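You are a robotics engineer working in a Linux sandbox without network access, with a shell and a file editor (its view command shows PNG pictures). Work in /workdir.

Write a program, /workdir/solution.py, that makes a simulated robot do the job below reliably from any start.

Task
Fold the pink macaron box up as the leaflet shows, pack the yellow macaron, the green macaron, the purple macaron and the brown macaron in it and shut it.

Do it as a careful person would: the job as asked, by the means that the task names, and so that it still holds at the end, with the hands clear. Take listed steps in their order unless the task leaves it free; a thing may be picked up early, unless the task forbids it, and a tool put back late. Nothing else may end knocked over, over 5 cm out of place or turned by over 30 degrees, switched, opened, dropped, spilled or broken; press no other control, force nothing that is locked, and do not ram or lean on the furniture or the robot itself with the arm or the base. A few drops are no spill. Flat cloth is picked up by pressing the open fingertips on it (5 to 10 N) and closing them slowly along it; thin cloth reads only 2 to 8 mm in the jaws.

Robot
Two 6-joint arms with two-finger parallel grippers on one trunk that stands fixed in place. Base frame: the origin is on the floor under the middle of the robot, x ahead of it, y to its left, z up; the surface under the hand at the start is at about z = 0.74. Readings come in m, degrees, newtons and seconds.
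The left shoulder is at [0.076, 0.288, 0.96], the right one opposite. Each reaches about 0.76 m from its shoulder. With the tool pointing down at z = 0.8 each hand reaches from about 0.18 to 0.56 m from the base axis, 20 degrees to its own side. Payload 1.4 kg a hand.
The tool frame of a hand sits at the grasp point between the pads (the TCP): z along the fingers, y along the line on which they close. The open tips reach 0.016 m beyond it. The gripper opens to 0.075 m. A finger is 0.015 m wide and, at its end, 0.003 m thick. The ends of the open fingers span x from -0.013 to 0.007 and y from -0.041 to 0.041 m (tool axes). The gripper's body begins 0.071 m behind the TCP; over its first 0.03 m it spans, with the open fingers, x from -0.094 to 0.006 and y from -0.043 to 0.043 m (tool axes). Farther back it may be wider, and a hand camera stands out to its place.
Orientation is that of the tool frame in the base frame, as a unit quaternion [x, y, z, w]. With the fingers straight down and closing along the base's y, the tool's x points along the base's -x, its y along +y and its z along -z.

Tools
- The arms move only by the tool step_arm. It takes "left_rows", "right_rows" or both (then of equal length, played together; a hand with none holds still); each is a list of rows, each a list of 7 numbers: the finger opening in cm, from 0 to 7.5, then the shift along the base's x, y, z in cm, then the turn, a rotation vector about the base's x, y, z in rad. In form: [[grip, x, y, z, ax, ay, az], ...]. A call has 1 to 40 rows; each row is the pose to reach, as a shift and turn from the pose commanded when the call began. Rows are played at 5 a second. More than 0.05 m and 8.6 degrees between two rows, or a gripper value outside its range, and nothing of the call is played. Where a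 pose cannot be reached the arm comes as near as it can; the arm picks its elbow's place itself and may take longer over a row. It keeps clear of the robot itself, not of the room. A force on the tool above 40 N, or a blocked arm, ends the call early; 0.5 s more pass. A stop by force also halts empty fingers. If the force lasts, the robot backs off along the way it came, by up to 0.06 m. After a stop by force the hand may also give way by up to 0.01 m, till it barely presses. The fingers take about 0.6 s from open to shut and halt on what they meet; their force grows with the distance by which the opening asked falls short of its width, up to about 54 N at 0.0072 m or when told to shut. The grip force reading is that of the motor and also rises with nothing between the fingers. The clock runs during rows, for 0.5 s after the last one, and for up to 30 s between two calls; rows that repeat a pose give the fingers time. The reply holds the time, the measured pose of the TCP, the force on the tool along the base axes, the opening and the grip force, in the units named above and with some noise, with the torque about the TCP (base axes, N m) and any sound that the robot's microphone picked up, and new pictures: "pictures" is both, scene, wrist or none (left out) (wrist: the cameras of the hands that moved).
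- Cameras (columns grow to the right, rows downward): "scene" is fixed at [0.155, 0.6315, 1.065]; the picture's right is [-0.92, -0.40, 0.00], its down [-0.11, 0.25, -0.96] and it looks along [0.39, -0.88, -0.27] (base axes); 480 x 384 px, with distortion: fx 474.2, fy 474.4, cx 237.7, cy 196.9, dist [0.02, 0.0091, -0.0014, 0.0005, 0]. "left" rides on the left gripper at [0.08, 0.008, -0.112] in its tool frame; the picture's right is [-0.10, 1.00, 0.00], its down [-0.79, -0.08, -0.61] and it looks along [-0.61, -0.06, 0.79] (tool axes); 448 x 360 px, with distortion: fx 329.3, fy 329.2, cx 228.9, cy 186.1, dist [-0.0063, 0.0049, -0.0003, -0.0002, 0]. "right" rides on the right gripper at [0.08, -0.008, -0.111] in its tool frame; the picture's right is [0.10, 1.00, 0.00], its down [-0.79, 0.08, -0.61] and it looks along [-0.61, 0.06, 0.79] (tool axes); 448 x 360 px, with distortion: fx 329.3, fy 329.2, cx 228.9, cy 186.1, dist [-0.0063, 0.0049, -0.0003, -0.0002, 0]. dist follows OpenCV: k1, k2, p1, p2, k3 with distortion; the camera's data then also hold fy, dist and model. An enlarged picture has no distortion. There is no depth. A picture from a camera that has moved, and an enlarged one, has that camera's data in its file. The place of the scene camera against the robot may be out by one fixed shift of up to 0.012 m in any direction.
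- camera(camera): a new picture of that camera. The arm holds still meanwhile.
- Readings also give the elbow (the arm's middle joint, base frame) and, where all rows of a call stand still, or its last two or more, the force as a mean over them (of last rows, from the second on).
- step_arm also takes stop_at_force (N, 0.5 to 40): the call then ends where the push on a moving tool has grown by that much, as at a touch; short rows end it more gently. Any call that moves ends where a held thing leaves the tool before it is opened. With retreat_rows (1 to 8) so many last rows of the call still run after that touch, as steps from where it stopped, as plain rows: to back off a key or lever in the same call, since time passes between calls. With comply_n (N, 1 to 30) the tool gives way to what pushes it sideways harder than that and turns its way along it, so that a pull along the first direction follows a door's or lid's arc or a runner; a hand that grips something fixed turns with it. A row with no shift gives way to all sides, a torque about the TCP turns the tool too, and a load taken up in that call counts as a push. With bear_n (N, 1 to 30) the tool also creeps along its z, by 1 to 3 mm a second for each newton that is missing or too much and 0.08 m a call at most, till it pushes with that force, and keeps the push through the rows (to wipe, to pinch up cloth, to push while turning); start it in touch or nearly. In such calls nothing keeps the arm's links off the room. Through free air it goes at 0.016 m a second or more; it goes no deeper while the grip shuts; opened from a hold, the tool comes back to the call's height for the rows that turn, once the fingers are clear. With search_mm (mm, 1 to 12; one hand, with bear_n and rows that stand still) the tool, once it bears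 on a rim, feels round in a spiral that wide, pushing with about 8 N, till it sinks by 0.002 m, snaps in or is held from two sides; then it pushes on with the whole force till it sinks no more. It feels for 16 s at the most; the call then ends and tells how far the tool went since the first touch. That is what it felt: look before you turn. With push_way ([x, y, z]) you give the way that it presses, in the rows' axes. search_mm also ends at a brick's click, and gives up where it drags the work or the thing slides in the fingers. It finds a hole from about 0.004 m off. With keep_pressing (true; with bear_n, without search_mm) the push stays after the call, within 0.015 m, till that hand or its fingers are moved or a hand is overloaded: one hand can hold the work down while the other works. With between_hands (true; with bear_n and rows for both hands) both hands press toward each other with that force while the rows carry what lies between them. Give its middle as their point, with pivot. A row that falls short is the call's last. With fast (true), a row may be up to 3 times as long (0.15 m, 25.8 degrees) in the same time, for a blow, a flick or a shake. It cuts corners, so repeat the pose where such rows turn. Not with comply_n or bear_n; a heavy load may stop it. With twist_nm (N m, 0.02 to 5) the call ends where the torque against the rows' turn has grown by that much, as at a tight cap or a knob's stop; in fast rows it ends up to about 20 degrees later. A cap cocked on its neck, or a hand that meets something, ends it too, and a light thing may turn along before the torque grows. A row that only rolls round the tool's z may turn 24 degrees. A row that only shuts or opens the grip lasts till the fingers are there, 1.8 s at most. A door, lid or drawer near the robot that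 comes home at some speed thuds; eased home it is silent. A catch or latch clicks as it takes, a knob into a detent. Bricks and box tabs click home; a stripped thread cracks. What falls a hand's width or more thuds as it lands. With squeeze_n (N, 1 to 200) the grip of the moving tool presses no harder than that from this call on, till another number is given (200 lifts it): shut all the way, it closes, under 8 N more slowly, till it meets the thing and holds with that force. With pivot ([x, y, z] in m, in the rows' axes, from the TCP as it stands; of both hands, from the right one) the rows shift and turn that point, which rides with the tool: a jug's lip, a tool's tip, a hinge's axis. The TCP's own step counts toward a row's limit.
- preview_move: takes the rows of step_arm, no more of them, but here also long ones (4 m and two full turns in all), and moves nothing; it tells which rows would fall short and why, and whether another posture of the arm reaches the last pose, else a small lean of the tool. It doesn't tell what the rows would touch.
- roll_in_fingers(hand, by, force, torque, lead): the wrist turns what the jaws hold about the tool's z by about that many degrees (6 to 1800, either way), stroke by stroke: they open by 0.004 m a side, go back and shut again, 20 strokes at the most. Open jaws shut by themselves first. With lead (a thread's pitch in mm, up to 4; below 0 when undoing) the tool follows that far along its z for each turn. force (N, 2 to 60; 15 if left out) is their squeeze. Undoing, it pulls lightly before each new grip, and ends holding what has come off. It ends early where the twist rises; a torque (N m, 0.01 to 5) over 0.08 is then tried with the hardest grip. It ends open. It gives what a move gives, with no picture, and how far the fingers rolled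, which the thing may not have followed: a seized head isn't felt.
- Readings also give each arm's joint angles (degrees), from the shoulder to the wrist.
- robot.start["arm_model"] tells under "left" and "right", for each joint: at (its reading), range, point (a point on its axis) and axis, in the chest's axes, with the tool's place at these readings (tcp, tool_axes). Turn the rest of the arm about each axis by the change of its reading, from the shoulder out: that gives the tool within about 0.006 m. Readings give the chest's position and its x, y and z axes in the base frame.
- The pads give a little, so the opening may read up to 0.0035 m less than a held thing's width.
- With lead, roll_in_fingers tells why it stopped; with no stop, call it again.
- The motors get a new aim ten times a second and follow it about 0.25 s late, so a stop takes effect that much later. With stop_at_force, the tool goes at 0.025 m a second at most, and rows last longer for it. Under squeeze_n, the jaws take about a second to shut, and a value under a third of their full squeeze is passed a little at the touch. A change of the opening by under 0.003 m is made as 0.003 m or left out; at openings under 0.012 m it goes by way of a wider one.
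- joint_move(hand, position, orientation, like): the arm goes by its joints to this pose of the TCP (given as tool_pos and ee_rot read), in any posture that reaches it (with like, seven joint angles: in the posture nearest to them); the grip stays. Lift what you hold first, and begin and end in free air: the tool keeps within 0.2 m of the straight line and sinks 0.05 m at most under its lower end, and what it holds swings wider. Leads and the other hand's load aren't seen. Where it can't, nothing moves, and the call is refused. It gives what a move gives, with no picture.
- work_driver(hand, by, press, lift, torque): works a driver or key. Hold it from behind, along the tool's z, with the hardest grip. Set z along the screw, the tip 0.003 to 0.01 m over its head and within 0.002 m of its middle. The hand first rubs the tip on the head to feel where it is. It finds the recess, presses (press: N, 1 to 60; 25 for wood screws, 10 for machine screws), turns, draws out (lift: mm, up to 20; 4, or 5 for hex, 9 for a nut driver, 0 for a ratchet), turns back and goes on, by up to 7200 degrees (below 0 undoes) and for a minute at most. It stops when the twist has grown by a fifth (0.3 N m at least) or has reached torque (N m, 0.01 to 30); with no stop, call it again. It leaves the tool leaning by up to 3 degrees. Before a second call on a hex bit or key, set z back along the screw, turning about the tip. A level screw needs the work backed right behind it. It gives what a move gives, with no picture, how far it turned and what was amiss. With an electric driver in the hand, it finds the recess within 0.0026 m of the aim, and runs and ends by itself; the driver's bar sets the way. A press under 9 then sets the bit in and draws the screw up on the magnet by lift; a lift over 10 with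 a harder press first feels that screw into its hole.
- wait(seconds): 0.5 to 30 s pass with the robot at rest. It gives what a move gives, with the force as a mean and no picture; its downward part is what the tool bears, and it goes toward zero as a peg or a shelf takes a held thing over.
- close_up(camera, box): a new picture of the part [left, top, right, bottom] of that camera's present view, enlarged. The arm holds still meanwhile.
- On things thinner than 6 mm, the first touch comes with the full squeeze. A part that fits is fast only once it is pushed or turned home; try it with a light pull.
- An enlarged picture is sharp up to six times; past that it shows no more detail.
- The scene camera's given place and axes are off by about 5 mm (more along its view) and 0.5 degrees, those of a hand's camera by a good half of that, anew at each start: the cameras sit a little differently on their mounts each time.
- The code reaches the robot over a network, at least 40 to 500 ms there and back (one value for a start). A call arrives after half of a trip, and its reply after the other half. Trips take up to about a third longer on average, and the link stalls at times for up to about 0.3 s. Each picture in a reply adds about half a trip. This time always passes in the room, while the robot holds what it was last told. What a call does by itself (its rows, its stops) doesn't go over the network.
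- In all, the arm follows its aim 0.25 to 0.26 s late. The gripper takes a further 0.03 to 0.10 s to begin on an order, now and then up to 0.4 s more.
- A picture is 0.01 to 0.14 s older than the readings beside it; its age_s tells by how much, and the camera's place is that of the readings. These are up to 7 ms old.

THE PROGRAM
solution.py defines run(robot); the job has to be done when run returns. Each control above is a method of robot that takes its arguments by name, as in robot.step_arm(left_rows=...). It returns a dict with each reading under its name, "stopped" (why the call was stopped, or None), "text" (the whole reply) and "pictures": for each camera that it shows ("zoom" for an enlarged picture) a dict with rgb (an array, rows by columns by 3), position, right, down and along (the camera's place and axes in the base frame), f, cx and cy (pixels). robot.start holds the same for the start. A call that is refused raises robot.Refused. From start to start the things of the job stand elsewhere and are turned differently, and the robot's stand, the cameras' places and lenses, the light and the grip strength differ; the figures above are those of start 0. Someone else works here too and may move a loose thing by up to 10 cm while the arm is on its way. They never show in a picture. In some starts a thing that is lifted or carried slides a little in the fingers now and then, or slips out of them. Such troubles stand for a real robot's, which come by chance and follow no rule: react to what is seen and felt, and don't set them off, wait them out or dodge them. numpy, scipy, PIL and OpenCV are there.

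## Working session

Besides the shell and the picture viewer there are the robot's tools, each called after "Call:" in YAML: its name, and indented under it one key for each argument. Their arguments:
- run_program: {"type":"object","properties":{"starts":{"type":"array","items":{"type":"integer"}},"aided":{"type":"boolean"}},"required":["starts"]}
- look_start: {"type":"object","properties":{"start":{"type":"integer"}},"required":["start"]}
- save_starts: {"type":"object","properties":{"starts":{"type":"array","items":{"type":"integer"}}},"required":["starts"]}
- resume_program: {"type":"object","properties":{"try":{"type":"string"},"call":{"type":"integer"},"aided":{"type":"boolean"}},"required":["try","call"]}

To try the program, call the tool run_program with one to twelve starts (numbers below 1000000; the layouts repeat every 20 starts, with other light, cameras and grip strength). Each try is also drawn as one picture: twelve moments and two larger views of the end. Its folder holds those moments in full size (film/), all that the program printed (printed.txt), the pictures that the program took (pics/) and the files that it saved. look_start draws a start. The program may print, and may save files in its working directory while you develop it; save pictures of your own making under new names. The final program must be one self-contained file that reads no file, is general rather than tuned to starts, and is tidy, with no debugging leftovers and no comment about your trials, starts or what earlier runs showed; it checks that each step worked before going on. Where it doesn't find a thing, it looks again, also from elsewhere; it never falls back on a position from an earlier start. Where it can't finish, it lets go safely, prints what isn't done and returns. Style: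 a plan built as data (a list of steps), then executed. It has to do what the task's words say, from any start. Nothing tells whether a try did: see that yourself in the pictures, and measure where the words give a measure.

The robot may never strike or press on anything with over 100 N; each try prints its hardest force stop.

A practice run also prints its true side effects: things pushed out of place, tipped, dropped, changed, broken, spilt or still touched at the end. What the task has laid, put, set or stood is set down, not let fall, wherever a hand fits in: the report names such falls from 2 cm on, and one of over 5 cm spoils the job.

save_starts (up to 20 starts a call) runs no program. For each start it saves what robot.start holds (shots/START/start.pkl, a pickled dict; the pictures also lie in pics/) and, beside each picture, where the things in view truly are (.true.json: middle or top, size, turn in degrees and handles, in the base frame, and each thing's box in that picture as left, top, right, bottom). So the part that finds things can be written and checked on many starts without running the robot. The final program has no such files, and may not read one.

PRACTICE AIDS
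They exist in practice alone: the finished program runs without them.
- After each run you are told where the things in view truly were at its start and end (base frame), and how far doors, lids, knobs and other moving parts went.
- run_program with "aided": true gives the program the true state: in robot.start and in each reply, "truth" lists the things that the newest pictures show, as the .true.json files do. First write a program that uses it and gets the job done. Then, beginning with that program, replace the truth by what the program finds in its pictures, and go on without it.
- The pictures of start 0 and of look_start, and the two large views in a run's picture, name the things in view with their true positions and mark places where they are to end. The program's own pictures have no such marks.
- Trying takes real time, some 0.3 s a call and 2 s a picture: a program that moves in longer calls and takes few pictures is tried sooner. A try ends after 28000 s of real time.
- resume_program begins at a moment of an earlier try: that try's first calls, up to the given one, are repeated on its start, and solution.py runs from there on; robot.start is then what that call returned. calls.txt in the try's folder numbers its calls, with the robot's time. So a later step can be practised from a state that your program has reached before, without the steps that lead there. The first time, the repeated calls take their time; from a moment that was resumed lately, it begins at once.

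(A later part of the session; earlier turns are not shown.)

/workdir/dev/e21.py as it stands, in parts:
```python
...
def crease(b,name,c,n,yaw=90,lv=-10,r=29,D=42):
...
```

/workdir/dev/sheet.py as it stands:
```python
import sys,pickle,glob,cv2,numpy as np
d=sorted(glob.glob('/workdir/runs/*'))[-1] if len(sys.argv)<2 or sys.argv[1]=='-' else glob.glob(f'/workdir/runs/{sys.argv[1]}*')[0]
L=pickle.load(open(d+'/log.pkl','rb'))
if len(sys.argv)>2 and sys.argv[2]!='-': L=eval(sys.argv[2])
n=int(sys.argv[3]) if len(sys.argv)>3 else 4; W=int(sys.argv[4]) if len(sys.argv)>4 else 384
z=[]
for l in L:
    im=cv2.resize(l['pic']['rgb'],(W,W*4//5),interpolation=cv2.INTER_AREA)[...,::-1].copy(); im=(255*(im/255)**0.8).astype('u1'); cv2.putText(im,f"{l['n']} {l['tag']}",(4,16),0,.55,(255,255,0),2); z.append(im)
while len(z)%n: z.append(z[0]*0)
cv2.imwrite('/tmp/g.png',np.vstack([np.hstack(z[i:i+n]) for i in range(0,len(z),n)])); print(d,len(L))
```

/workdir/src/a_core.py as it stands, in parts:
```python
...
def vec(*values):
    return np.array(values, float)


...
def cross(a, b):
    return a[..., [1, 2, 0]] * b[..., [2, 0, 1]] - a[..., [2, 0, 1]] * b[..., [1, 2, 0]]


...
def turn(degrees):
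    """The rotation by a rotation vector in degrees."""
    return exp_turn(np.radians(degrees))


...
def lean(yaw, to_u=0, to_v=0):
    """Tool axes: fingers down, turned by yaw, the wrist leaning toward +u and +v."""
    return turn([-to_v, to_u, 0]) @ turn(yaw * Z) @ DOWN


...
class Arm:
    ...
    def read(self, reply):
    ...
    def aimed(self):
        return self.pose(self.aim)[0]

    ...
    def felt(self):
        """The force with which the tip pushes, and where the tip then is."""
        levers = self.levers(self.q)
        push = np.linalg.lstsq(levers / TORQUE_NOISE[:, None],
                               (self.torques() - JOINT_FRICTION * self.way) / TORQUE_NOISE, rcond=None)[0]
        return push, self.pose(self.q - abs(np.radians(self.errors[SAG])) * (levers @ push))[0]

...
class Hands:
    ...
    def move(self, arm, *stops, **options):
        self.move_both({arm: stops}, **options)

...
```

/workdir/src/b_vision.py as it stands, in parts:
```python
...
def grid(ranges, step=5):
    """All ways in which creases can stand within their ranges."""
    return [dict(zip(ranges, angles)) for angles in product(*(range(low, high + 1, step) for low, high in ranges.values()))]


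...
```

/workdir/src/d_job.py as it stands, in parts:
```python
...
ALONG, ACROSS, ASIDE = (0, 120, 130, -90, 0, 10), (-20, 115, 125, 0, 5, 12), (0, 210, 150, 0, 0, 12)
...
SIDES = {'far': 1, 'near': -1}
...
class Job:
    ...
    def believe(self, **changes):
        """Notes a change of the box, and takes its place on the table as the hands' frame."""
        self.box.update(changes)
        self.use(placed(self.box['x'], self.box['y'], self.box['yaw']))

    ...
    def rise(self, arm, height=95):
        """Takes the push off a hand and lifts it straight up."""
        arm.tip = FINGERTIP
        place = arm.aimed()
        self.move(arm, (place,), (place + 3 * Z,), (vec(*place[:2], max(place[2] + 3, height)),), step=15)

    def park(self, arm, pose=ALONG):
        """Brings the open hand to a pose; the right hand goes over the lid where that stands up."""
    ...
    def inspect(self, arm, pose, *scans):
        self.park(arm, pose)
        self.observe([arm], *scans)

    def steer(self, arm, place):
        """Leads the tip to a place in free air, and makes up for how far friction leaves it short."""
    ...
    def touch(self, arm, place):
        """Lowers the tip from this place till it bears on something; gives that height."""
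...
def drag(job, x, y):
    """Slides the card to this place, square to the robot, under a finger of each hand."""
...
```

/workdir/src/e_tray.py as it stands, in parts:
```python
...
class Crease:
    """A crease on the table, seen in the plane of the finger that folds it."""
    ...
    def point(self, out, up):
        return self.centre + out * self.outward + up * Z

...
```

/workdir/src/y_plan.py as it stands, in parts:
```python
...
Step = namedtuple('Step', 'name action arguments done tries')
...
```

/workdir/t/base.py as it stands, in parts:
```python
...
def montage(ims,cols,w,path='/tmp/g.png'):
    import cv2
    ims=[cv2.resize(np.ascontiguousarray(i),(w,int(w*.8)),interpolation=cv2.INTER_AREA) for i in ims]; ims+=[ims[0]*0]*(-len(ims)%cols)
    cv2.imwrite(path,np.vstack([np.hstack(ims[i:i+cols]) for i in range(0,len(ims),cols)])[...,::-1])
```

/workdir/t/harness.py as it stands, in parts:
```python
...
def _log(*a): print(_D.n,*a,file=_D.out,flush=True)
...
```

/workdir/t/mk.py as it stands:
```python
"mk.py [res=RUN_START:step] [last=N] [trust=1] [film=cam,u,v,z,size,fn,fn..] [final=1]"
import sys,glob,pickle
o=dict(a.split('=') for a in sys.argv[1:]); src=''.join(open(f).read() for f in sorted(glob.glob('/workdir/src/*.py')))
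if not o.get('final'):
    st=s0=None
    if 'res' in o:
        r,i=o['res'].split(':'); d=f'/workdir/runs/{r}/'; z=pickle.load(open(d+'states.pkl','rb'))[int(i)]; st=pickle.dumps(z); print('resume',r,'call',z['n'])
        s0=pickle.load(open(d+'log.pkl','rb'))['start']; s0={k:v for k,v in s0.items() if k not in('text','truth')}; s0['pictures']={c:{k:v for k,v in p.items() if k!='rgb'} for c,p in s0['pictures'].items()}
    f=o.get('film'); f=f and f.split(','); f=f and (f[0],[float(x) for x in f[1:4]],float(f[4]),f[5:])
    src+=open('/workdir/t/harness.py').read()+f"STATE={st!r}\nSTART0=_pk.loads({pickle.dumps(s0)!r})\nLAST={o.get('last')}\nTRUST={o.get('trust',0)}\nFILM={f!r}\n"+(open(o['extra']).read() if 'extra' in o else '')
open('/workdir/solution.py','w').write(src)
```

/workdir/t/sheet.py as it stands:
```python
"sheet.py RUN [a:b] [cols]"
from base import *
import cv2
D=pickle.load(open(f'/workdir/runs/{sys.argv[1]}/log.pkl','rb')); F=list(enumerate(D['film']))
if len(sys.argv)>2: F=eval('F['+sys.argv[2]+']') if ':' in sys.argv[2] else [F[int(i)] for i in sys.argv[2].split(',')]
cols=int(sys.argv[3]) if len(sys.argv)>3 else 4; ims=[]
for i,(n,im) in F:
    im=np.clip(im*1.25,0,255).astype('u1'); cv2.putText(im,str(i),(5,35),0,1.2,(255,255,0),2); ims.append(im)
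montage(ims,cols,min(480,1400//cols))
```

```bash
cd /workdir; ls dev | tr '\n' ' '
```

```text
cal2.py clr.py clr2.py dry.py e21.py e22.py e23.py e24.py e25.py kin0.py lib1.py lib2.py mg.py mk old ops.py pan.py pr sheet.py vis0.py 
```

```bash
cd /workdir/t; cat dry.py; cat dry_extra.py
```

```text
"dry.py layout.. : kinematic margins per step"
from base import *
from scipy.spatial import cKDTree
S=load(); Rot=S.Rotation; J=S.JOINTS
class Fake:
    class Refused(Exception): pass
    def __init__(s,n):
        s.start=start(n); s.ch={h:S.Chain(s.start['arm_model'][h],np.array(s.start['chest position'])) for h in('left','right')}; s.q={h:c.rest.copy() for h,c in s.ch.items()}; s.g={h:75 for h in s.ch}; s.bad={}; s.n=0
    def reply(s):
        r=dict(text='',stopped=None)
        for h,c in s.ch.items():
            t,R=c.forward(s.q[h])[:2]; r.update({h+'_tool_pos':t/1000,h+'_ee_rot':Rot.from_matrix(R).as_quat(),h+'_force':[0,0,0],h+'_moment':[0,0,0],h+'_joint angles':np.insert(np.degrees(s.q[h]),2,0),h+'_grip_width':s.g[h]/1000,h+'_grasp_force':0})
        return r
    def check(s,miss):
        C={};Lk={};o={'reach':5.5-miss}
        def put(k,v): o[k]=min(o.get(k,999),v)
        for a in s.job.arms:
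            h=a.name; q=s.q[h]; t,R,P,A=s.ch[h].forward(q); X,nf=hand(s.g[h],a.side); W=X@R.T+t
            put('plat'+h[0],np.hypot(np.maximum(W[:,0]-146,0),np.maximum(W[:,2]-844,0)).min()-20)
            l=[P[2],P[3],t+R@[-42.5,0,-167],t+R@[-42.5,0,-131]]; Lk[h]=np.vstack([x+(y-x)*np.linspace(0,1,12)[:,None] for x,y in zip(l,l[1:])])
            t,R=a.tool(a.aim if 0 else q); C[h]=W=X@R.T+t; put('low'+h[0],W[nf:,2].min()-15)
            m=np.minimum(np.degrees(q)-LIM[:,0],LIM[:,1]-np.degrees(q)); put('J%d'%(m.argmin()+1)+h[0],m.min()-5); put('elbow'+h[0],160-np.degrees(q[2]))
            put('leaf'+h[0],(s.job.plate+75+.3*W[:,2]-W[:,0])[W[:,2]<230].min(initial=99)-3)
        o['hands']=cKDTree(C['left']).query(C['right'])[0].min()-8; o['links']=np.linalg.norm(Lk['left'][:,None]-Lk['right'],axis=2).min()-142
        f=sys._getframe()
        while f.f_code.co_name not in('move_both',): f=f.f_back
        while f.f_code.co_name in('move','move_both','track','touch'): f=f.f_back
        if f.f_code.co_name in('park','rise','hover_over','steer','pack_macaron','carry_box') or f.f_code.co_name=='raise_back' and 0:
            key=tuple(s.job.box.items())
            if key!=s.__dict__.get('key'):
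                fr=S.panel_frames(s.job.box,S.box_frame(s.job.box)); s.key=key; s.tree=cKDTree(np.vstack([boxpts(p.corners.min(0),p.corners.max(0),7)@fr[n][1].T+fr[n][0] for n,p in S.PANELS.items() if n!='floor']))
            for h,W in C.items():
                W=W[W[:,2]>60]; o['card'+h[0]]=s.tree.query(W)[0].min()-8 if not(h=='left' and (s.job.carrying or f.f_code.co_name=='rise') or s.job.holder and s.job.holder.name==h) else 99
        for k,v in o.items():
            if v<min(5,s.bad.get(k,(99,))[0]): s.bad[k]=(int(np.floor(v)),f.f_code.co_name+':%d'%(f.f_lineno-f.f_code.co_firstlineno))
    def step_arm(s,**kw):
        s.n+=1; T0={h:c.forward(s.q[h])[:2] for h,c in s.ch.items()}; n=max(len(kw.get(h+'_rows',[])) for h in s.ch); last=None
        for i in range(n):
            miss=0
            for h,c in s.ch.items():
                if h+'_rows' in kw:
                    r=np.array(kw[h+'_rows'][i]); p=T0[h][0]+r[1:4]*10; s.q[h]=c.solve(p,S.exp_turn(r[4:])@T0[h][1],s.q[h]); s.g[h]=r[0]*10
            qq=np.r_[s.q['left'],s.q['right']]
            if last is None or i==n-1 or abs(qq-last).max()>.05: s.check(0); last=qq
        return s.reply()
    def __getattr__(s,k):
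        def f(**kw): s.n+=1; return s.reply()
        return f
def dry(n,only=None):
    f=Fake(n); job=f.job=S.Job(f); x,y,yaw,mx,my=LAY[n]; job.plate=mx-35
    ys=sorted(t['centre'][1]*1000 for g in glob.glob(f'/workdir/shots/{n}/pics/*.true.json') for t in json.load(open(g))['things'] if t['name']=='macaron')
    job.macarons={c:S.vec(mx,ys[-1]-80*i,6) for i,c in enumerate(S.MACARONS)}
    S.Job.observe=lambda *a,**k:None
    def touch(self,arm,p): self.move(arm,(p-5*S.Z,)); return p[2]-5
    S.Job.touch=touch; S.Arm.felt=lambda a:(a.push,a.aimed()); S.Arm.at=lambda a:a.aimed()
    if os.path.exists('/workdir/t/dry_extra.py'): exec(open('/workdir/t/dry_extra.py').read(),dict(S=S,np=np,job=job))
    for a in job.arms: f.q[a.name]=q=a.solve(*S.mirrored(a,S.HOME),a.q); a.q=q; a.settle(q)
    job.believe(x=x,y=y,yaw=yaw); out=[]
    for i,st in list(enumerate(S.build_plan()))[1:]:
        if only and i>=only[1]: break
        f.bad={}
        if only and i<only[0]:
            if i==only[0]-1: job.believe(x=min(355,job.plate-122),y=20,yaw=0,back=36*(i>12),lid=10*(i>12),**(dict(far=90,near=90,front=90,ridge=90,inner=90,**{f'{s} {e} ear':90 for s in('far','near') for e in('front','back')}) if i>11 else {}),**({'flap':67,'far wing':97,'near wing':97} if i>17 else {}))
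            continue
        try: st.action(job,*st.arguments)
        except S.Trouble as e: out.append(f'{i} TROUBLE {e}')
        if f.bad: out.append(f'| {i} {st.action.__name__} '+' '.join(f'{k}={v[0]}@{v[1]}' for k,v in f.bad.items()))
    print('LAYOUT',n,LAY[n][:4],'calls',f.n,*out,sep=' ')
only=[tuple(map(int,a.split('-'))) for a in sys.argv[1:] if '-' in a]
for n in sys.argv[1:]:
    if '-' not in n: dry(int(n),only and only[0])
S.Job.observe=lambda self,arms,*k:[None]
def fm(view,colour,h=6):
    return ([(1,job.macarons[colour])] if colour in job.macarons else []) if h==6 else [(1,S.compose(S.box_frame(job.box),(S.SLOTS[S.MACARONS.index(colour)],np.eye(3)))[0])]*(colour not in job.macarons)
S.find_macarons=fm; S.Hands.look=lambda *a:None
_r=getattr(S.Arm,'read0',S.Arm.read); S.Arm.read0=_r
def rd(a,r):
    _r(a,r)
    import sys; f=sys._getframe()
    while f:
        if f.f_code.co_name in('pack_macaron','take_box') and a.width<1: a.width=46 if f.f_code.co_name[0]=='p' else 9
        f=f.f_back
S.Arm.read=rd
```

```bash
cd /workdir/t; cat > /tmp/x1.py <<'E'

def pinch_up(job, arm, crease, width, yaw, roll, N=22, Q=18):
    def axes(angle):
        return turn(angle * cross(crease.outward, Z)) @ lean(yaw)
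    outer = np.sign(axes(0)[:, 1] @ crease.outward)
    job.rise(arm)
    arm.tip = vec(0, -35 * outer, 16)
    spot = crease.point(width - 67.5, 0)
    job.move(arm, (spot + 85 * Z, axes(-2.8), 75), (spot + 25 * Z,))
    spot[2] = job.touch(arm, spot + 5.5 * Z)
    job.move(arm, (spot, None, None, -N * Z))
    job.move(arm, (spot, None, 0, -N * Z), hold=6, squeeze_n=Q)
    for a in np.linspace(0, roll, 4)[1:]:
        job.move(arm, (spot, axes(a), 0, -N * Z), angle=2)
    job.move(arm, (spot, axes(roll * .4), 0, -N * Z), angle=4)
    job.move(arm, (spot, None, 75, -N * Z), hold=2, squeeze_n=200)
    job.move(arm, (spot,), (spot + 3 * Z,), (spot + 90 * Z,), step=15)

def t_side(job, side):
    s = SIDES[side]
    if side == 'far':
        drag(job, 340, 20)
    job.park(job.left, ASIDE)
    pinch_up(job, job.right, Crease(71.5 * s, -10, (s, 0)), 48, 90, 28)
    job.believe(**{side: 15})
    job.inspect(job.right, ALONG, [{side: a} for a in range(0, 50, 5)])

def t_front(job):
    job.park(job.right, ASIDE)
    pinch_up(job, job.left, Crease(0, 127, (0, 1)), 49, 0, 40)
    job.inspect(job.left, ACROSS, grid(dict(front=(0, 32), ridge=(0, 64)), 8))

def build_plan():
    ok = lambda job: True
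    return [Step('survey', survey, (), ok, 1), Step('far', t_side, ('far',), ok, 1), Step('near', t_side, ('near',), ok, 1), Step('front', t_front, (), ok, 1)]
E
python3 mk.py res=076_start42:1 extra=/tmp/x1.py film=scene,0,20,30,330,pinch_up
```

```text
resume 076_start42 call 44
```

Call:
resume_program:
  try: "076_start42"
  call: 44
  aided: true

```text
start 42: the program ran to its end; ended at 120 s after 36 calls; force stops 1, the hardest at 40 N; side effects: mac box is still touched; mac box left side is still touched; picture: runs/077_start42/film.png
truly, at the start (base frame, m): pink macaron box middle [0.332, -0.008, 0.741], turned -173.0 degrees; macaron middle [0.535, 0.101, 0.757], turned 91.0 degrees; pink macaron box inside top [0.332, -0.009, 0.743], turned -173.0 degrees; macaron middle [0.537, 0.021, 0.757], turned 131.0 degrees; macaron middle [0.538, -0.059, 0.757], turned 171.0 degrees; macaron middle [0.54, -0.139, 0.757], turned -149.0 degrees; pink macaron box back wall middle [0.343, -0.108, 0.741], turned to -0.0 degrees (shut 90.0, open 0.0); pink macaron box inner wall middle [0.314, 0.146, 0.741], turned to 0.0 degrees (shut 90.0, open 0.0); pink macaron box right back ear middle [0.249, -0.118, 0.741], turned to 0.0 degrees (shut 90.0, open 0.0); pink macaron box wall top middle [0.317, 0.12, 0.741], turned to -0.0 degrees (shut 90.0, open 0.0); pink macaron box left front ear middle [0.415, 0.105, 0.741], turned to -0.0 degrees (shut 90.0, open 0.0); pink macaron box front wall middle [0.32, 0.092, 0.741], turned to -0.0 degrees (shut 90.0, open 0.0); pink macaron box right side middle [0.237, -0.019, 0.741], turned to -0.0 degrees (shut 90.0, open 0.0); pink macaron box lid middle [0.355, -0.203, 0.741], turned to 0.0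 degrees (shut 90.0, open 0.0); pink macaron box right lid wing middle [0.27, -0.216, 0.741], turned to 0.0 degrees (shut 90.0, open 0.0); pink macaron box left back ear middle [0.438, -0.096, 0.741], turned to 0.0 degrees (shut 90.0, open 0.0)
truly, at the end (base frame, m): pink macaron box middle [0.328, 0.019, 0.741], turned -180.0 degrees; macaron middle [0.535, 0.101, 0.757], turned 91.0 degrees; pink macaron box inside top [0.328, 0.017, 0.743], turned -180.0 degrees; macaron middle [0.537, 0.021, 0.757], turned 131.0 degrees; macaron middle [0.538, -0.059, 0.757], turned 171.0 degrees; macaron middle [0.54, -0.139, 0.757], turned -149.0 degrees; pink macaron box left side middle [0.423, 0.019, 0.741], turned to -0.0 degrees (shut 90.0, open 0.0); pink macaron box left back ear middle [0.424, -0.081, 0.742], turned to 0.9 degrees (shut 90.0, open 0.0); pink macaron box back wall middle [0.328, -0.082, 0.742], turned to 0.1 degrees (shut 90.0, open 0.0); pink macaron box left front ear middle [0.423, 0.122, 0.742], turned to 0.2 degrees (shut 90.0, open 0.0); long plate middle [0.537, -0.019, 0.743], turned -89.0 degrees; pink macaron box front wall middle [0.327, 0.12, 0.742], turned to 0.3 degrees (shut 90.0, open 0.0); pink macaron box wall top middle [0.327, 0.147, 0.742], turned to -0.0 degrees (shut 90.0, open 0.0); pink macaron box inner wall middle [0.327, 0.174, 0.742], turned to -0.0 degrees (shut 90.0, open 0.0); pink macaron box right side middle [0.232, 0.019, 0.742], turned to 0.1 degrees (shut 90.0, open 0.0); pink macaron box left lid wing middle [0.414, -0.18, 0.742], turned to 0.1 degrees (shut 90.0, open 0.0)
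truly, parts that move: pink macaron box back wall turns from 90 (shut) to 0 (open) degrees: -0 at the start, -0 to 0.1 on the way, 0.1 at the end; pink macaron box inner wall turns from 90 (shut) to 0 (open) degrees: 0 at the start, 0 to 0 on the way, -0 at the end; pink macaron box right back ear turns from 90 (shut) to 0 (open) degrees: 0 at the start, 0 to 0 on the way, 0 at the end; pink macaron box wall top turns from 90 (shut) to 0 (open) degrees: -0 at the start, -0 to -0 on the way, -0 at the end; pink macaron box left front ear turns from 90 (shut) to 0 (open) degrees: -0 at the start, -0 to 0.2 on the way, 0.2 at the end; pink macaron box front wall turns from 90 (shut) to 0 (open) degrees: -0 at the start, -0 to 0.3 on the way, 0.3 at the end; pink macaron box right side turns from 90 (shut) to 0 (open) degrees: -0 at the start, -0 to 0.1 on the way, 0.1 at the end; pink macaron box lid turns from 90 (shut) to 0 (open) degrees: 0 at the start, 0 to 0 on the way, 0 at the end
far: the move was stopped: stopped in row 2 (right hand): the force on the tool passed its limit at 40 N (the readings are from after the stop); the commanded pose is now the measured one
FAILED 1 far
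 | x=328 y=19
```

```bash
cd /workdir/t; ./lg 077 | sed -n '/OBS/,$p' | cut -c1-130; python3 sheet.py 077_start42 0:6 3
```

```text
69 OBS 0 439 0.95 x=337(328) y=21(19) yaw=2(0) 0s
73 pinch_up r aim [52 -10 25] off [-6.7 -4.4 -4.3] felt [-5 -6 2] w74.8 g0 T0.1
74 film 0 x=328 y=19
75 touch r aim [52 -10 7.5] off [-1.2 1.8 -0.3] felt [1 -1 -0] w74.8 g0 T0.5
76 touch r aim [52 -10 5.5] off [0.8 1.8 0.5] felt [4 2 -4] w74.8 g0 T1.2
77 touch r aim [52 -10 4.3] off [1.7 2 1.6] felt [-2 -4 -7] w74.8 g0 T4.4
78 pinch_up r aim [52 -10 5.9] off [3 4.6 2.2] felt [0 -3 -24] ff [0 0 -22] w74.2 g0 T10.1
79 film 1 
80 ! stopped in row 2 (right hand): the force on the tool passed its limit at 40 N (the readings are from after the stop); the com
80 pinch_up r aim [59 -5.7 3.2] off [0 0 0] felt [-2 -2 -22] w27.0 g0 T10.1
80 END x=328 y=19
```

View /tmp/g.png

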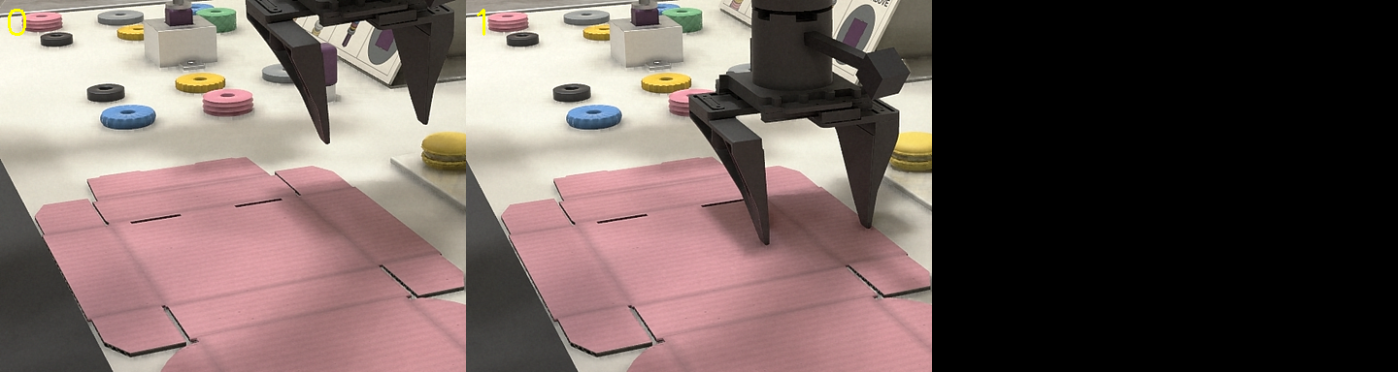

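```bash
cd /workdir/t; python3 - <<'E'
s=open('/tmp/x1.py').read()
a=s.index("    arm.tip = vec(0, -35"); b=s.index("    for a in np.linspace")
s=s[:a]+"""    spot = crease.point(width - 32, 0)
    job.move(arm, (spot + 85 * Z, axes(-3), 75), (spot + 30 * Z,))
    job.steer(arm, spot + 12 * Z)
    spot = vec(*arm.aimed()[:2], 0)
    spot[2] = job.touch(arm, spot + 4.5 * Z)
    job.move(arm, (spot, None, None, -16 * Z))
    job.move(arm, (spot, None, 56, -16 * Z), hold=6, squeeze_n=Q)
    arm.tip = vec(0, -arm.width / 2 * outer, 16)
    spot = arm.aimed()
    job.move(arm, (spot, None, 56, -N * Z))
"""+s[b:]
s=s.replace("axes(a), 0,","axes(a), 50,").replace("axes(roll * .4), 0,","axes(roll * .4), 50,")
open('/tmp/x1.py','w').write(s)
E
python3 mk.py res=076_start42:1 extra=/tmp/x1.py film=scene,0,20,30,330,pinch_up
```

```text
resume 076_start42 call 44
```

Call:
resume_program:
  try: "076_start42"
  call: 44
  aided: true

```text
start 42: the program ran to its end; ended at 123 s after 43 calls; force stops 1, the hardest at 47 N; side effects: none; picture: runs/078_start42/film.png
truly, at the start (base frame, m): pink macaron box middle [0.332, -0.008, 0.741], turned -173.0 degrees; macaron middle [0.535, 0.101, 0.757], turned 91.0 degrees; pink macaron box inside top [0.332, -0.009, 0.743], turned -173.0 degrees; macaron middle [0.537, 0.021, 0.757], turned 131.0 degrees; macaron middle [0.538, -0.059, 0.757], turned 171.0 degrees; macaron middle [0.54, -0.139, 0.757], turned -149.0 degrees; pink macaron box back wall middle [0.343, -0.108, 0.741], turned to -0.0 degrees (shut 90.0, open 0.0); pink macaron box inner wall middle [0.314, 0.146, 0.741], turned to 0.0 degrees (shut 90.0, open 0.0); pink macaron box right back ear middle [0.249, -0.118, 0.741],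 turned to 0.0 degrees (shut 90.0, open 0.0); pink macaron box wall top middle [0.317, 0.12, 0.741], turned to -0.0 degrees (shut 90.0, open 0.0); pink macaron box left front ear middle [0.415, 0.105, 0.741], turned to -0.0 degrees (shut 90.0, open 0.0); pink macaron box front wall middle [0.32, 0.092, 0.741], turned to -0.0 degrees (shut 90.0, open 0.0); pink macaron box right side middle [0.237, -0.019, 0.741], turned to -0.0 degrees (shut 90.0, open 0.0); pink macaron box lid middle [0.355, -0.203, 0.741], turned to 0.0 degrees (shut 90.0, open 0.0); pink macaron box right lid wing middle [0.27, -0.216, 0.741], turned to 0.0 degrees (shut 90.0, open 0.0); pink macaron box left back ear middle [0.438, -0.096, 0.741], turned to 0.0 degrees (shut 90.0, open 0.0)
truly, at the end (base frame, m): pink macaron box middle [0.326, 0.018, 0.741], turned -180.0 degrees; macaron middle [0.535, 0.101, 0.757], turned 91.0 degrees; pink macaron box inside top [0.326, 0.016, 0.743], turned -180.0 degrees; macaron middle [0.537, 0.021, 0.757], turned 131.0 degrees; macaron middle [0.538, -0.059, 0.757], turned 171.0 degrees; macaron middle [0.54, -0.139, 0.757], turned -149.0 degrees; pink macaron box left side middle [0.422, 0.018, 0.742], turned to 0.3 degrees (shut 90.0, open 0.0); pink macaron box left back ear middle [0.422, -0.082, 0.742], turned to 0.3 degrees (shut 90.0, open 0.0); pink macaron box left front ear middle [0.421, 0.121, 0.742], turned to 0.1 degrees (shut 90.0, open 0.0); long plate middle [0.537, -0.019, 0.743], turned -89.0 degrees; pink macaron box back wall middle [0.327, -0.083, 0.742], turned to 0.0 degrees (shut 90.0, open 0.0); pink macaron box front wall middle [0.326, 0.119, 0.742], turned to 0.1 degrees (shut 90.0, open 0.0); pink macaron box wall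 top middle [0.326, 0.146, 0.742], turned to -0.0 degrees (shut 90.0, open 0.0); pink macaron box inner wall middle [0.326, 0.173, 0.742], turned to -0.0 degrees (shut 90.0, open 0.0); pink macaron box right side middle [0.231, 0.018, 0.742], turned to 0.0 degrees (shut 90.0, open 0.0); pink macaron box left lid wing middle [0.413, -0.181, 0.742], turned to 0.2 degrees (shut 90.0, open 0.0)
truly, parts that move: pink macaron box back wall turns from 90 (shut) to 0 (open) degrees: -0 at the start, -0 to -0 on the way, 0 at the end; pink macaron box inner wall turns from 90 (shut) to 0 (open) degrees: 0 at the start, 0 to 0 on the way, -0 at the end; pink macaron box right back ear turns from 90 (shut) to 0 (open) degrees: 0 at the start, 0 to 0 on the way, 0 at the end; pink macaron box wall top turns from 90 (shut) to 0 (open) degrees: -0 at the start, -0 to -0 on the way, -0 at the end; pink macaron box left front ear turns from 90 (shut) to 0 (open) degrees: -0 at the start, -0 to 0.1 on the way, 0.1 at the end; pink macaron box front wall turns from 90 (shut) to 0 (open) degrees: -0 at the start, -0 to 0.1 on the way, 0.1 at the end; pink macaron box right side turns from 90 (shut) to 0 (open) degrees: -0 at the start, -0 to -0 on the way, 0 at the end; pink macaron box lid turns from 90 (shut) to 0 (open) degrees: 0 at the start, 0 to 0 on the way, 0 at the end
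far: the move was stopped: stopped in row 4 (right hand): the force on the tool passed its limit at 47 N (the readings are from after the stop); the commanded pose is now the measured one
FAILED 1 far
 | x=326 y=17
```

```bash
cd /workdir/t; ./lg 078 "touch\|steer" | sed -n '/OBS/,$p' | cut -c1-130; python3 sheet.py 078_start42 1:9 4
```

```text
69 OBS 0 435 0.94 x=336(327) y=19(18) yaw=2(0) 0s
73 pinch_up r aim [87.5 -10 30 ] off [-7 -4.4 -6.2] felt [-6 -6 1] w74.8 g0 T0.7
74 film 0 x=327 y=18
81 pinch_up r aim [85.6 -13 4.7] off [-0.5 -1.1 2.3] felt [3 1 -17] ff [0 0 -16] w74.5 g0 T6.5
82 film 1 
83 pinch_up r aim [85.6 -13 4.7] off [10.6 2.6 2 ] felt [-1 -2 -16] ff [0 0 -16] w56.5 g1 T7.4
84 film 2 x=326 y=17
85 pinch_up r aim [57.4 -13 6.1] off [7.1 -0.3 1 ] felt [1 0 -23] ff [0 0 -22] w56.5 g1 T9.1
86 film 3 
87 ! stopped in row 4 (right hand): the force on the tool passed its limit at 47 N (the readings are from after the stop); the com
87 pinch_up r aim [74.6 1.4 14.1] off [0 0 0] felt [5 4 -2] w53.4 g0 T-0.2
87 END x=326 y=17
```

View /tmp/g.png

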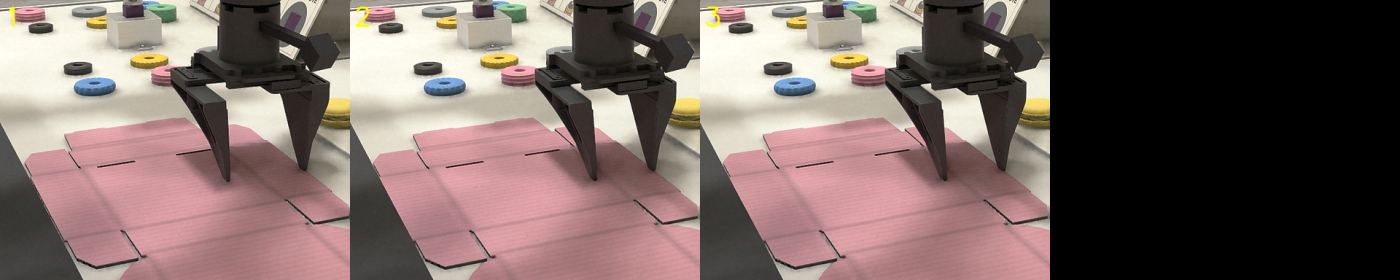

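```bash
cd /workdir/t; tail -5 ../runs/078_start42/calls.txt | cut -c1-600; ./lg 078 | sed -n '/^74 /,/^81/p' | cut -c1-130; python3 - <<'E'
import sys; sys.path.insert(0,'/workdir/t')
from base import *
import glob
fs=sorted(glob.glob('/workdir/runs/078_start42/pics/*zoom*.png')); print(fs[-4:])
import cv2
ims=[cv2.imread(f)[...,::-1] for f in fs[-3:-1]]; print(ims[0].shape); h,w=ims[0].shape[:2]
montage([im[int(h*.35):int(h*.85),int(w*.5):] for im in ims],2,600)
E
```

```text
83 120.2 s step_arm
84 120.2 s close_up
85 121.4 s step_arm
86 121.5 s close_up
87 122.8 s step_arm
74 film 0 x=327 y=18
75 steer r aim [87.5 -10 12 ] off [-0.3 2.7 -0.1] felt [2 0 -1] w74.8 g0 T0.3
76 steer r aim [87.7 -11.9 12.1] off [2.8 3.4 2.9] felt [-2 -2 1] w74.8 g0 T0.5
77 steer r aim [85.6 -13 10 ] off [1.9 3.1 2.2] felt [4 3 -0] w74.8 g0 T-0.4
78 touch r aim [85.6 -13 6.5] off [2.2 2.7 -1.2] felt [-5 -6 -4] w74.8 g0 T3.9
79 touch r aim [85.6 -13 4.5] off [1.9 2.2 0.5] felt [-3 -4 -3] w74.8 g0 T2.7
80 touch r aim [85.6 -13 3.3] off [1.2 1.8 1.4] felt [-0 -2 -5] w74.8 g0 T2.6
81 pinch_up r aim [85.6 -13 4.7] off [-0.5 -1.1 2.3] felt [3 1 -17] ff [0 0 -16] w74.5 g0 T6.5
['/workdir/runs/078_start42/pics/093_zoom.png', '/workdir/runs/078_start42/pics/102_zoom.png', '/workdir/runs/078_start42/pics/104_zoom.png', '/workdir/runs/078_start42/pics/107_zoom.png']
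(384, 480, 3)
```

View /tmp/g.png

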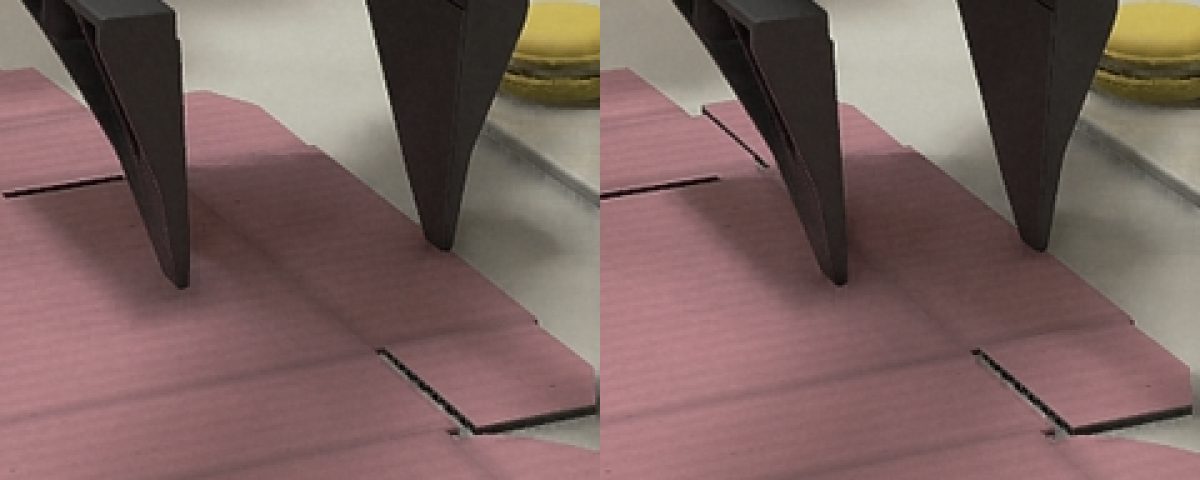

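```bash
cd /workdir/t; python3 - <<'E'
s=open('/tmp/x1.py').read()
a=s.index("    spot = crease.point(width - 32"); b=s.index("    job.move(arm, (spot, axes(roll * .4)")
s=s[:a]+"""    arm.tip = vec(5, 0, 16)
    spot = crease.point(width - 26, 0)
    job.move(arm, (spot + 85 * Z, axes(-2.3), 75), (spot + 30 * Z,))
    job.move(arm, (spot + 12 * Z,), step=6)
    spot[2] = job.touch(arm, spot + 4.5 * Z)
    job.move(arm, (spot, None, None, -18 * Z))
    _log('M', arm.moment.round(2).tolist())
    job.move(arm, (spot, None, 52, -18 * Z), hold=6, squeeze_n=Q)
    _log('M', arm.moment.round(2).tolist())
    arm.tip = vec(5, -(arm.width / 2 + 2) * outer, 16)
    spot = arm.aimed()
    spot[:2] = arm.felt()[1][:2]
    for a in (0, 3, 7, 12, 18, 24, roll):
        job.move(arm, (spot, axes(a), 45, -N * Z), angle=2)
        _log('M', arm.moment.round(2).tolist(), arm.force)
        spot[2] += np.clip(-N - arm.felt()[0][2], -8, 8) / 6
"""+s[b:].replace("axes(roll * .4), 50,","axes(roll * .4), 45,").replace('N=22','N=20')
open('/tmp/x1.py','w').write(s.replace('N=22','N=20'))
E
python3 mk.py res=076_start42:1 extra=/tmp/x1.py film=scene,0,20,30,330,pinch_up
```

```text
resume 076_start42 call 44
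```

Call:
resume_program:
  try: "076_start42"
  call: 44
  aided: true

```text
start 42: the program ran to its end; ended at 122 s after 39 calls; force stops 1, the hardest at 45 N; side effects: none; picture: runs/079_start42/film.png
truly, at the start (base frame, m): pink macaron box middle [0.332, -0.008, 0.741], turned -173.0 degrees; macaron middle [0.535, 0.101, 0.757], turned 91.0 degrees; pink macaron box inside top [0.332, -0.009, 0.743], turned -173.0 degrees; macaron middle [0.537, 0.021, 0.757], turned 131.0 degrees; macaron middle [0.538, -0.059, 0.757], turned 171.0 degrees; macaron middle [0.54, -0.139, 0.757], turned -149.0 degrees; pink macaron box back wall middle [0.343, -0.108, 0.741], turned to -0.0 degrees (shut 90.0, open 0.0); pink macaron box inner wall middle [0.314, 0.146, 0.741], turned to 0.0 degrees (shut 90.0, open 0.0); pink macaron box right back ear middle [0.249, -0.118, 0.741], turned to 0.0 degrees (shut 90.0, open 0.0); pink macaron box wall top middle [0.317, 0.12, 0.741], turned to -0.0 degrees (shut 90.0, open 0.0); pink macaron box left front ear middle [0.415, 0.105, 0.741], turned to -0.0 degrees (shut 90.0, open 0.0); pink macaron box front wall middle [0.32, 0.092, 0.741], turned to -0.0 degrees (shut 90.0, open 0.0); pink macaron box right side middle [0.237, -0.019, 0.741], turned to -0.0 degrees (shut 90.0, open 0.0); pink macaron box lid middle [0.355, -0.203, 0.741], turned to 0.0 degrees (shut 90.0, open 0.0); pink macaron box right lid wing middle [0.27, -0.216, 0.741], turned to 0.0 degrees (shut 90.0, open 0.0); pink macaron box left back ear middle [0.438, -0.096, 0.741], turned to 0.0 degrees (shut 90.0, open 0.0)
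truly, at the end (base frame, m): pink macaron box middle [0.327, 0.017, 0.741], turned -180.0 degrees; macaron middle [0.535, 0.101, 0.757], turned 91.0 degrees; pink macaron box inside top [0.327, 0.015, 0.743], turned -180.0 degrees; macaron middle [0.537, 0.021, 0.757], turned 131.0 degrees; macaron middle [0.538, -0.059, 0.757], turned 171.0 degrees; macaron middle [0.54, -0.139, 0.757], turned -149.0 degrees; pink macaron box left side middle [0.423, 0.017, 0.742], turned to 0.3 degrees (shut 90.0, open 0.0); pink macaron box left back ear middle [0.423, -0.083, 0.742], turned to 0.1 degrees (shut 90.0, open 0.0); pink macaron box left front ear middle [0.422, 0.119, 0.742], turned to 0.0 degrees (shut 90.0, open 0.0); pink macaron box back wall middle [0.328, -0.084, 0.742], turned to 0.1 degrees (shut 90.0, open 0.0); long plate middle [0.537, -0.019, 0.743], turned -89.0 degrees; pink macaron box front wall middle [0.327, 0.117, 0.742], turned to 0.0 degrees (shut 90.0, open 0.0); pink macaron box wall top middle [0.327, 0.145, 0.742], turned to -0.0 degrees (shut 90.0, open 0.0); pink macaron box inner wall middle [0.327, 0.172, 0.742], turned to -0.0 degrees (shut 90.0, open 0.0); pink macaron box right side middle [0.232, 0.016, 0.742], turned to 0.1 degrees (shut 90.0, open 0.0); pink macaron box left lid wing middle [0.413, -0.182, 0.742], turned to 0.2 degrees (shut 90.0, open 0.0)
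truly, parts that move: pink macaron box back wall turns from 90 (shut) to 0 (open) degrees: -0 at the start, -0 to 0.1 on the way, 0.1 at the end; pink macaron box inner wall turns from 90 (shut) to 0 (open) degrees: 0 at the start, 0 to 0 on the way, -0 at the end; pink macaron box right back ear turns from 90 (shut) to 0 (open) degrees: 0 at the start, 0 to 0 on the way, 0 at the end; pink macaron box wall top turns from 90 (shut) to 0 (open) degrees: -0 at the start, -0 to -0 on the way, -0 at the end; pink macaron box left front ear turns from 90 (shut) to 0 (open) degrees: -0 at the start, -0 to -0 on the way, 0 at the end; pink macaron box front wall turns from 90 (shut) to 0 (open) degrees: -0 at the start, -0 to -0 on the way, 0 at the end; pink macaron box right side turns from 90 (shut) to 0 (open) degrees: -0 at the start, -0 to 0.1 on the way, 0.1 at the end; pink macaron box lid turns from 90 (shut) to 0 (open) degrees: 0 at the start, 0 to 0 on the way, 0 at the end
far: the move was stopped: stopped in row 3 (right hand): the force on the tool passed its limit at 45 N (the readings are from after the stop); the commanded pose is now the measured one
FAILED 1 far
 | x=328 y=17 far=2
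```

```bash
cd /workdir/t; ./lg 079 "touch\|steer" | sed -n '/OBS/,$p' | cut -c1-110 | sed 's/pinch_up //' | paste -sd' ' | sed 's/ \([0-9]* [rl] aim\)/\n\1/g; s/ [0-9]* film/ film/g; s/ [0-9]* M / M /g'
```

```text
66 OBS 0 428 0.93 x=338(328) y=19(16) yaw=2(0) 0s
70 r aim [93.7 -9.8 29.9] off [-5 -5.5 -4.6] felt [-2 -3 1] w74.8 g0 T-0.2 film 0 x=328 y=16
72 r aim [93.5 -10 12 ] off [-0.1 0.4 3.5] felt [0 -1 -0] w74.8 g0 T0.6 film 1 
77 r aim [93.5 -10 3.9] off [-0.5 -0.8 2.5] felt [2 -0 -22] ff [0 0 -18] w74.8 g0 T9.4 film 2 x=329 y=17 M [0.14, 0.56, 0.0]
79 r aim [93.5 -10 3.9] off [1.5 0.9 2.3] felt [-0 -3 -22] ff [0 0 -18] w72.2 g15 T10.1 film 3 x=328 M [0.08, 0.61, -0.09]
81 r aim [56.4 -8.5 4.8] off [4.4 3.3 7.3] felt [-4 -4 -29] ff [0 0 -20] w72.2 g14 T13.3 film 4 far=2 M [0.24, 1.03, -0.04] [3.1 1 28.9] 83 ! stopped in row 3 (right hand): the force on the tool passed its limit at 45 N (the readings are from afte
83 r aim [71.6 6.4 21.6] off [0 0 0] felt [4 4 -5] w69.0 g0 T1.2 83 END x=328 y=17 far=2
```

```bash
cd /workdir/t; sed -i 's/@ lean(yaw)$/@ lean(yaw, *((0, -20) if yaw else (-12, 0)))/; s/arm.moment.round(2).tolist(), arm.force/arm.moment.round(2).tolist(), np.degrees(arm.q).round()/' /tmp/x1.py; python3 mk.py res=076_start42:1 extra=/tmp/x1.py film=scene,0,20,30,330,pinch_up; cat > lf <<'E'
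#!/bin/bash
# lf RUN FN [grep -v]: log from first OBS on, film lines joined
/workdir/t/lg $1 "${3:-touch\|steer}" | cut -c1-120 | sed "s/$2 //" | paste -sd' ' | sed 's/ \([0-9]* \([a-z_]* \)\?[rl] aim\)/\n\1/g; s/ \([0-9]* \(OBS\|==\|!\|END\)\)/\n\1/g; s/ [0-9]* film/ film/g; s/ [0-9]* M / M /g'
E
chmod +x lf
```

```text
resume 076_start42 call 44
```

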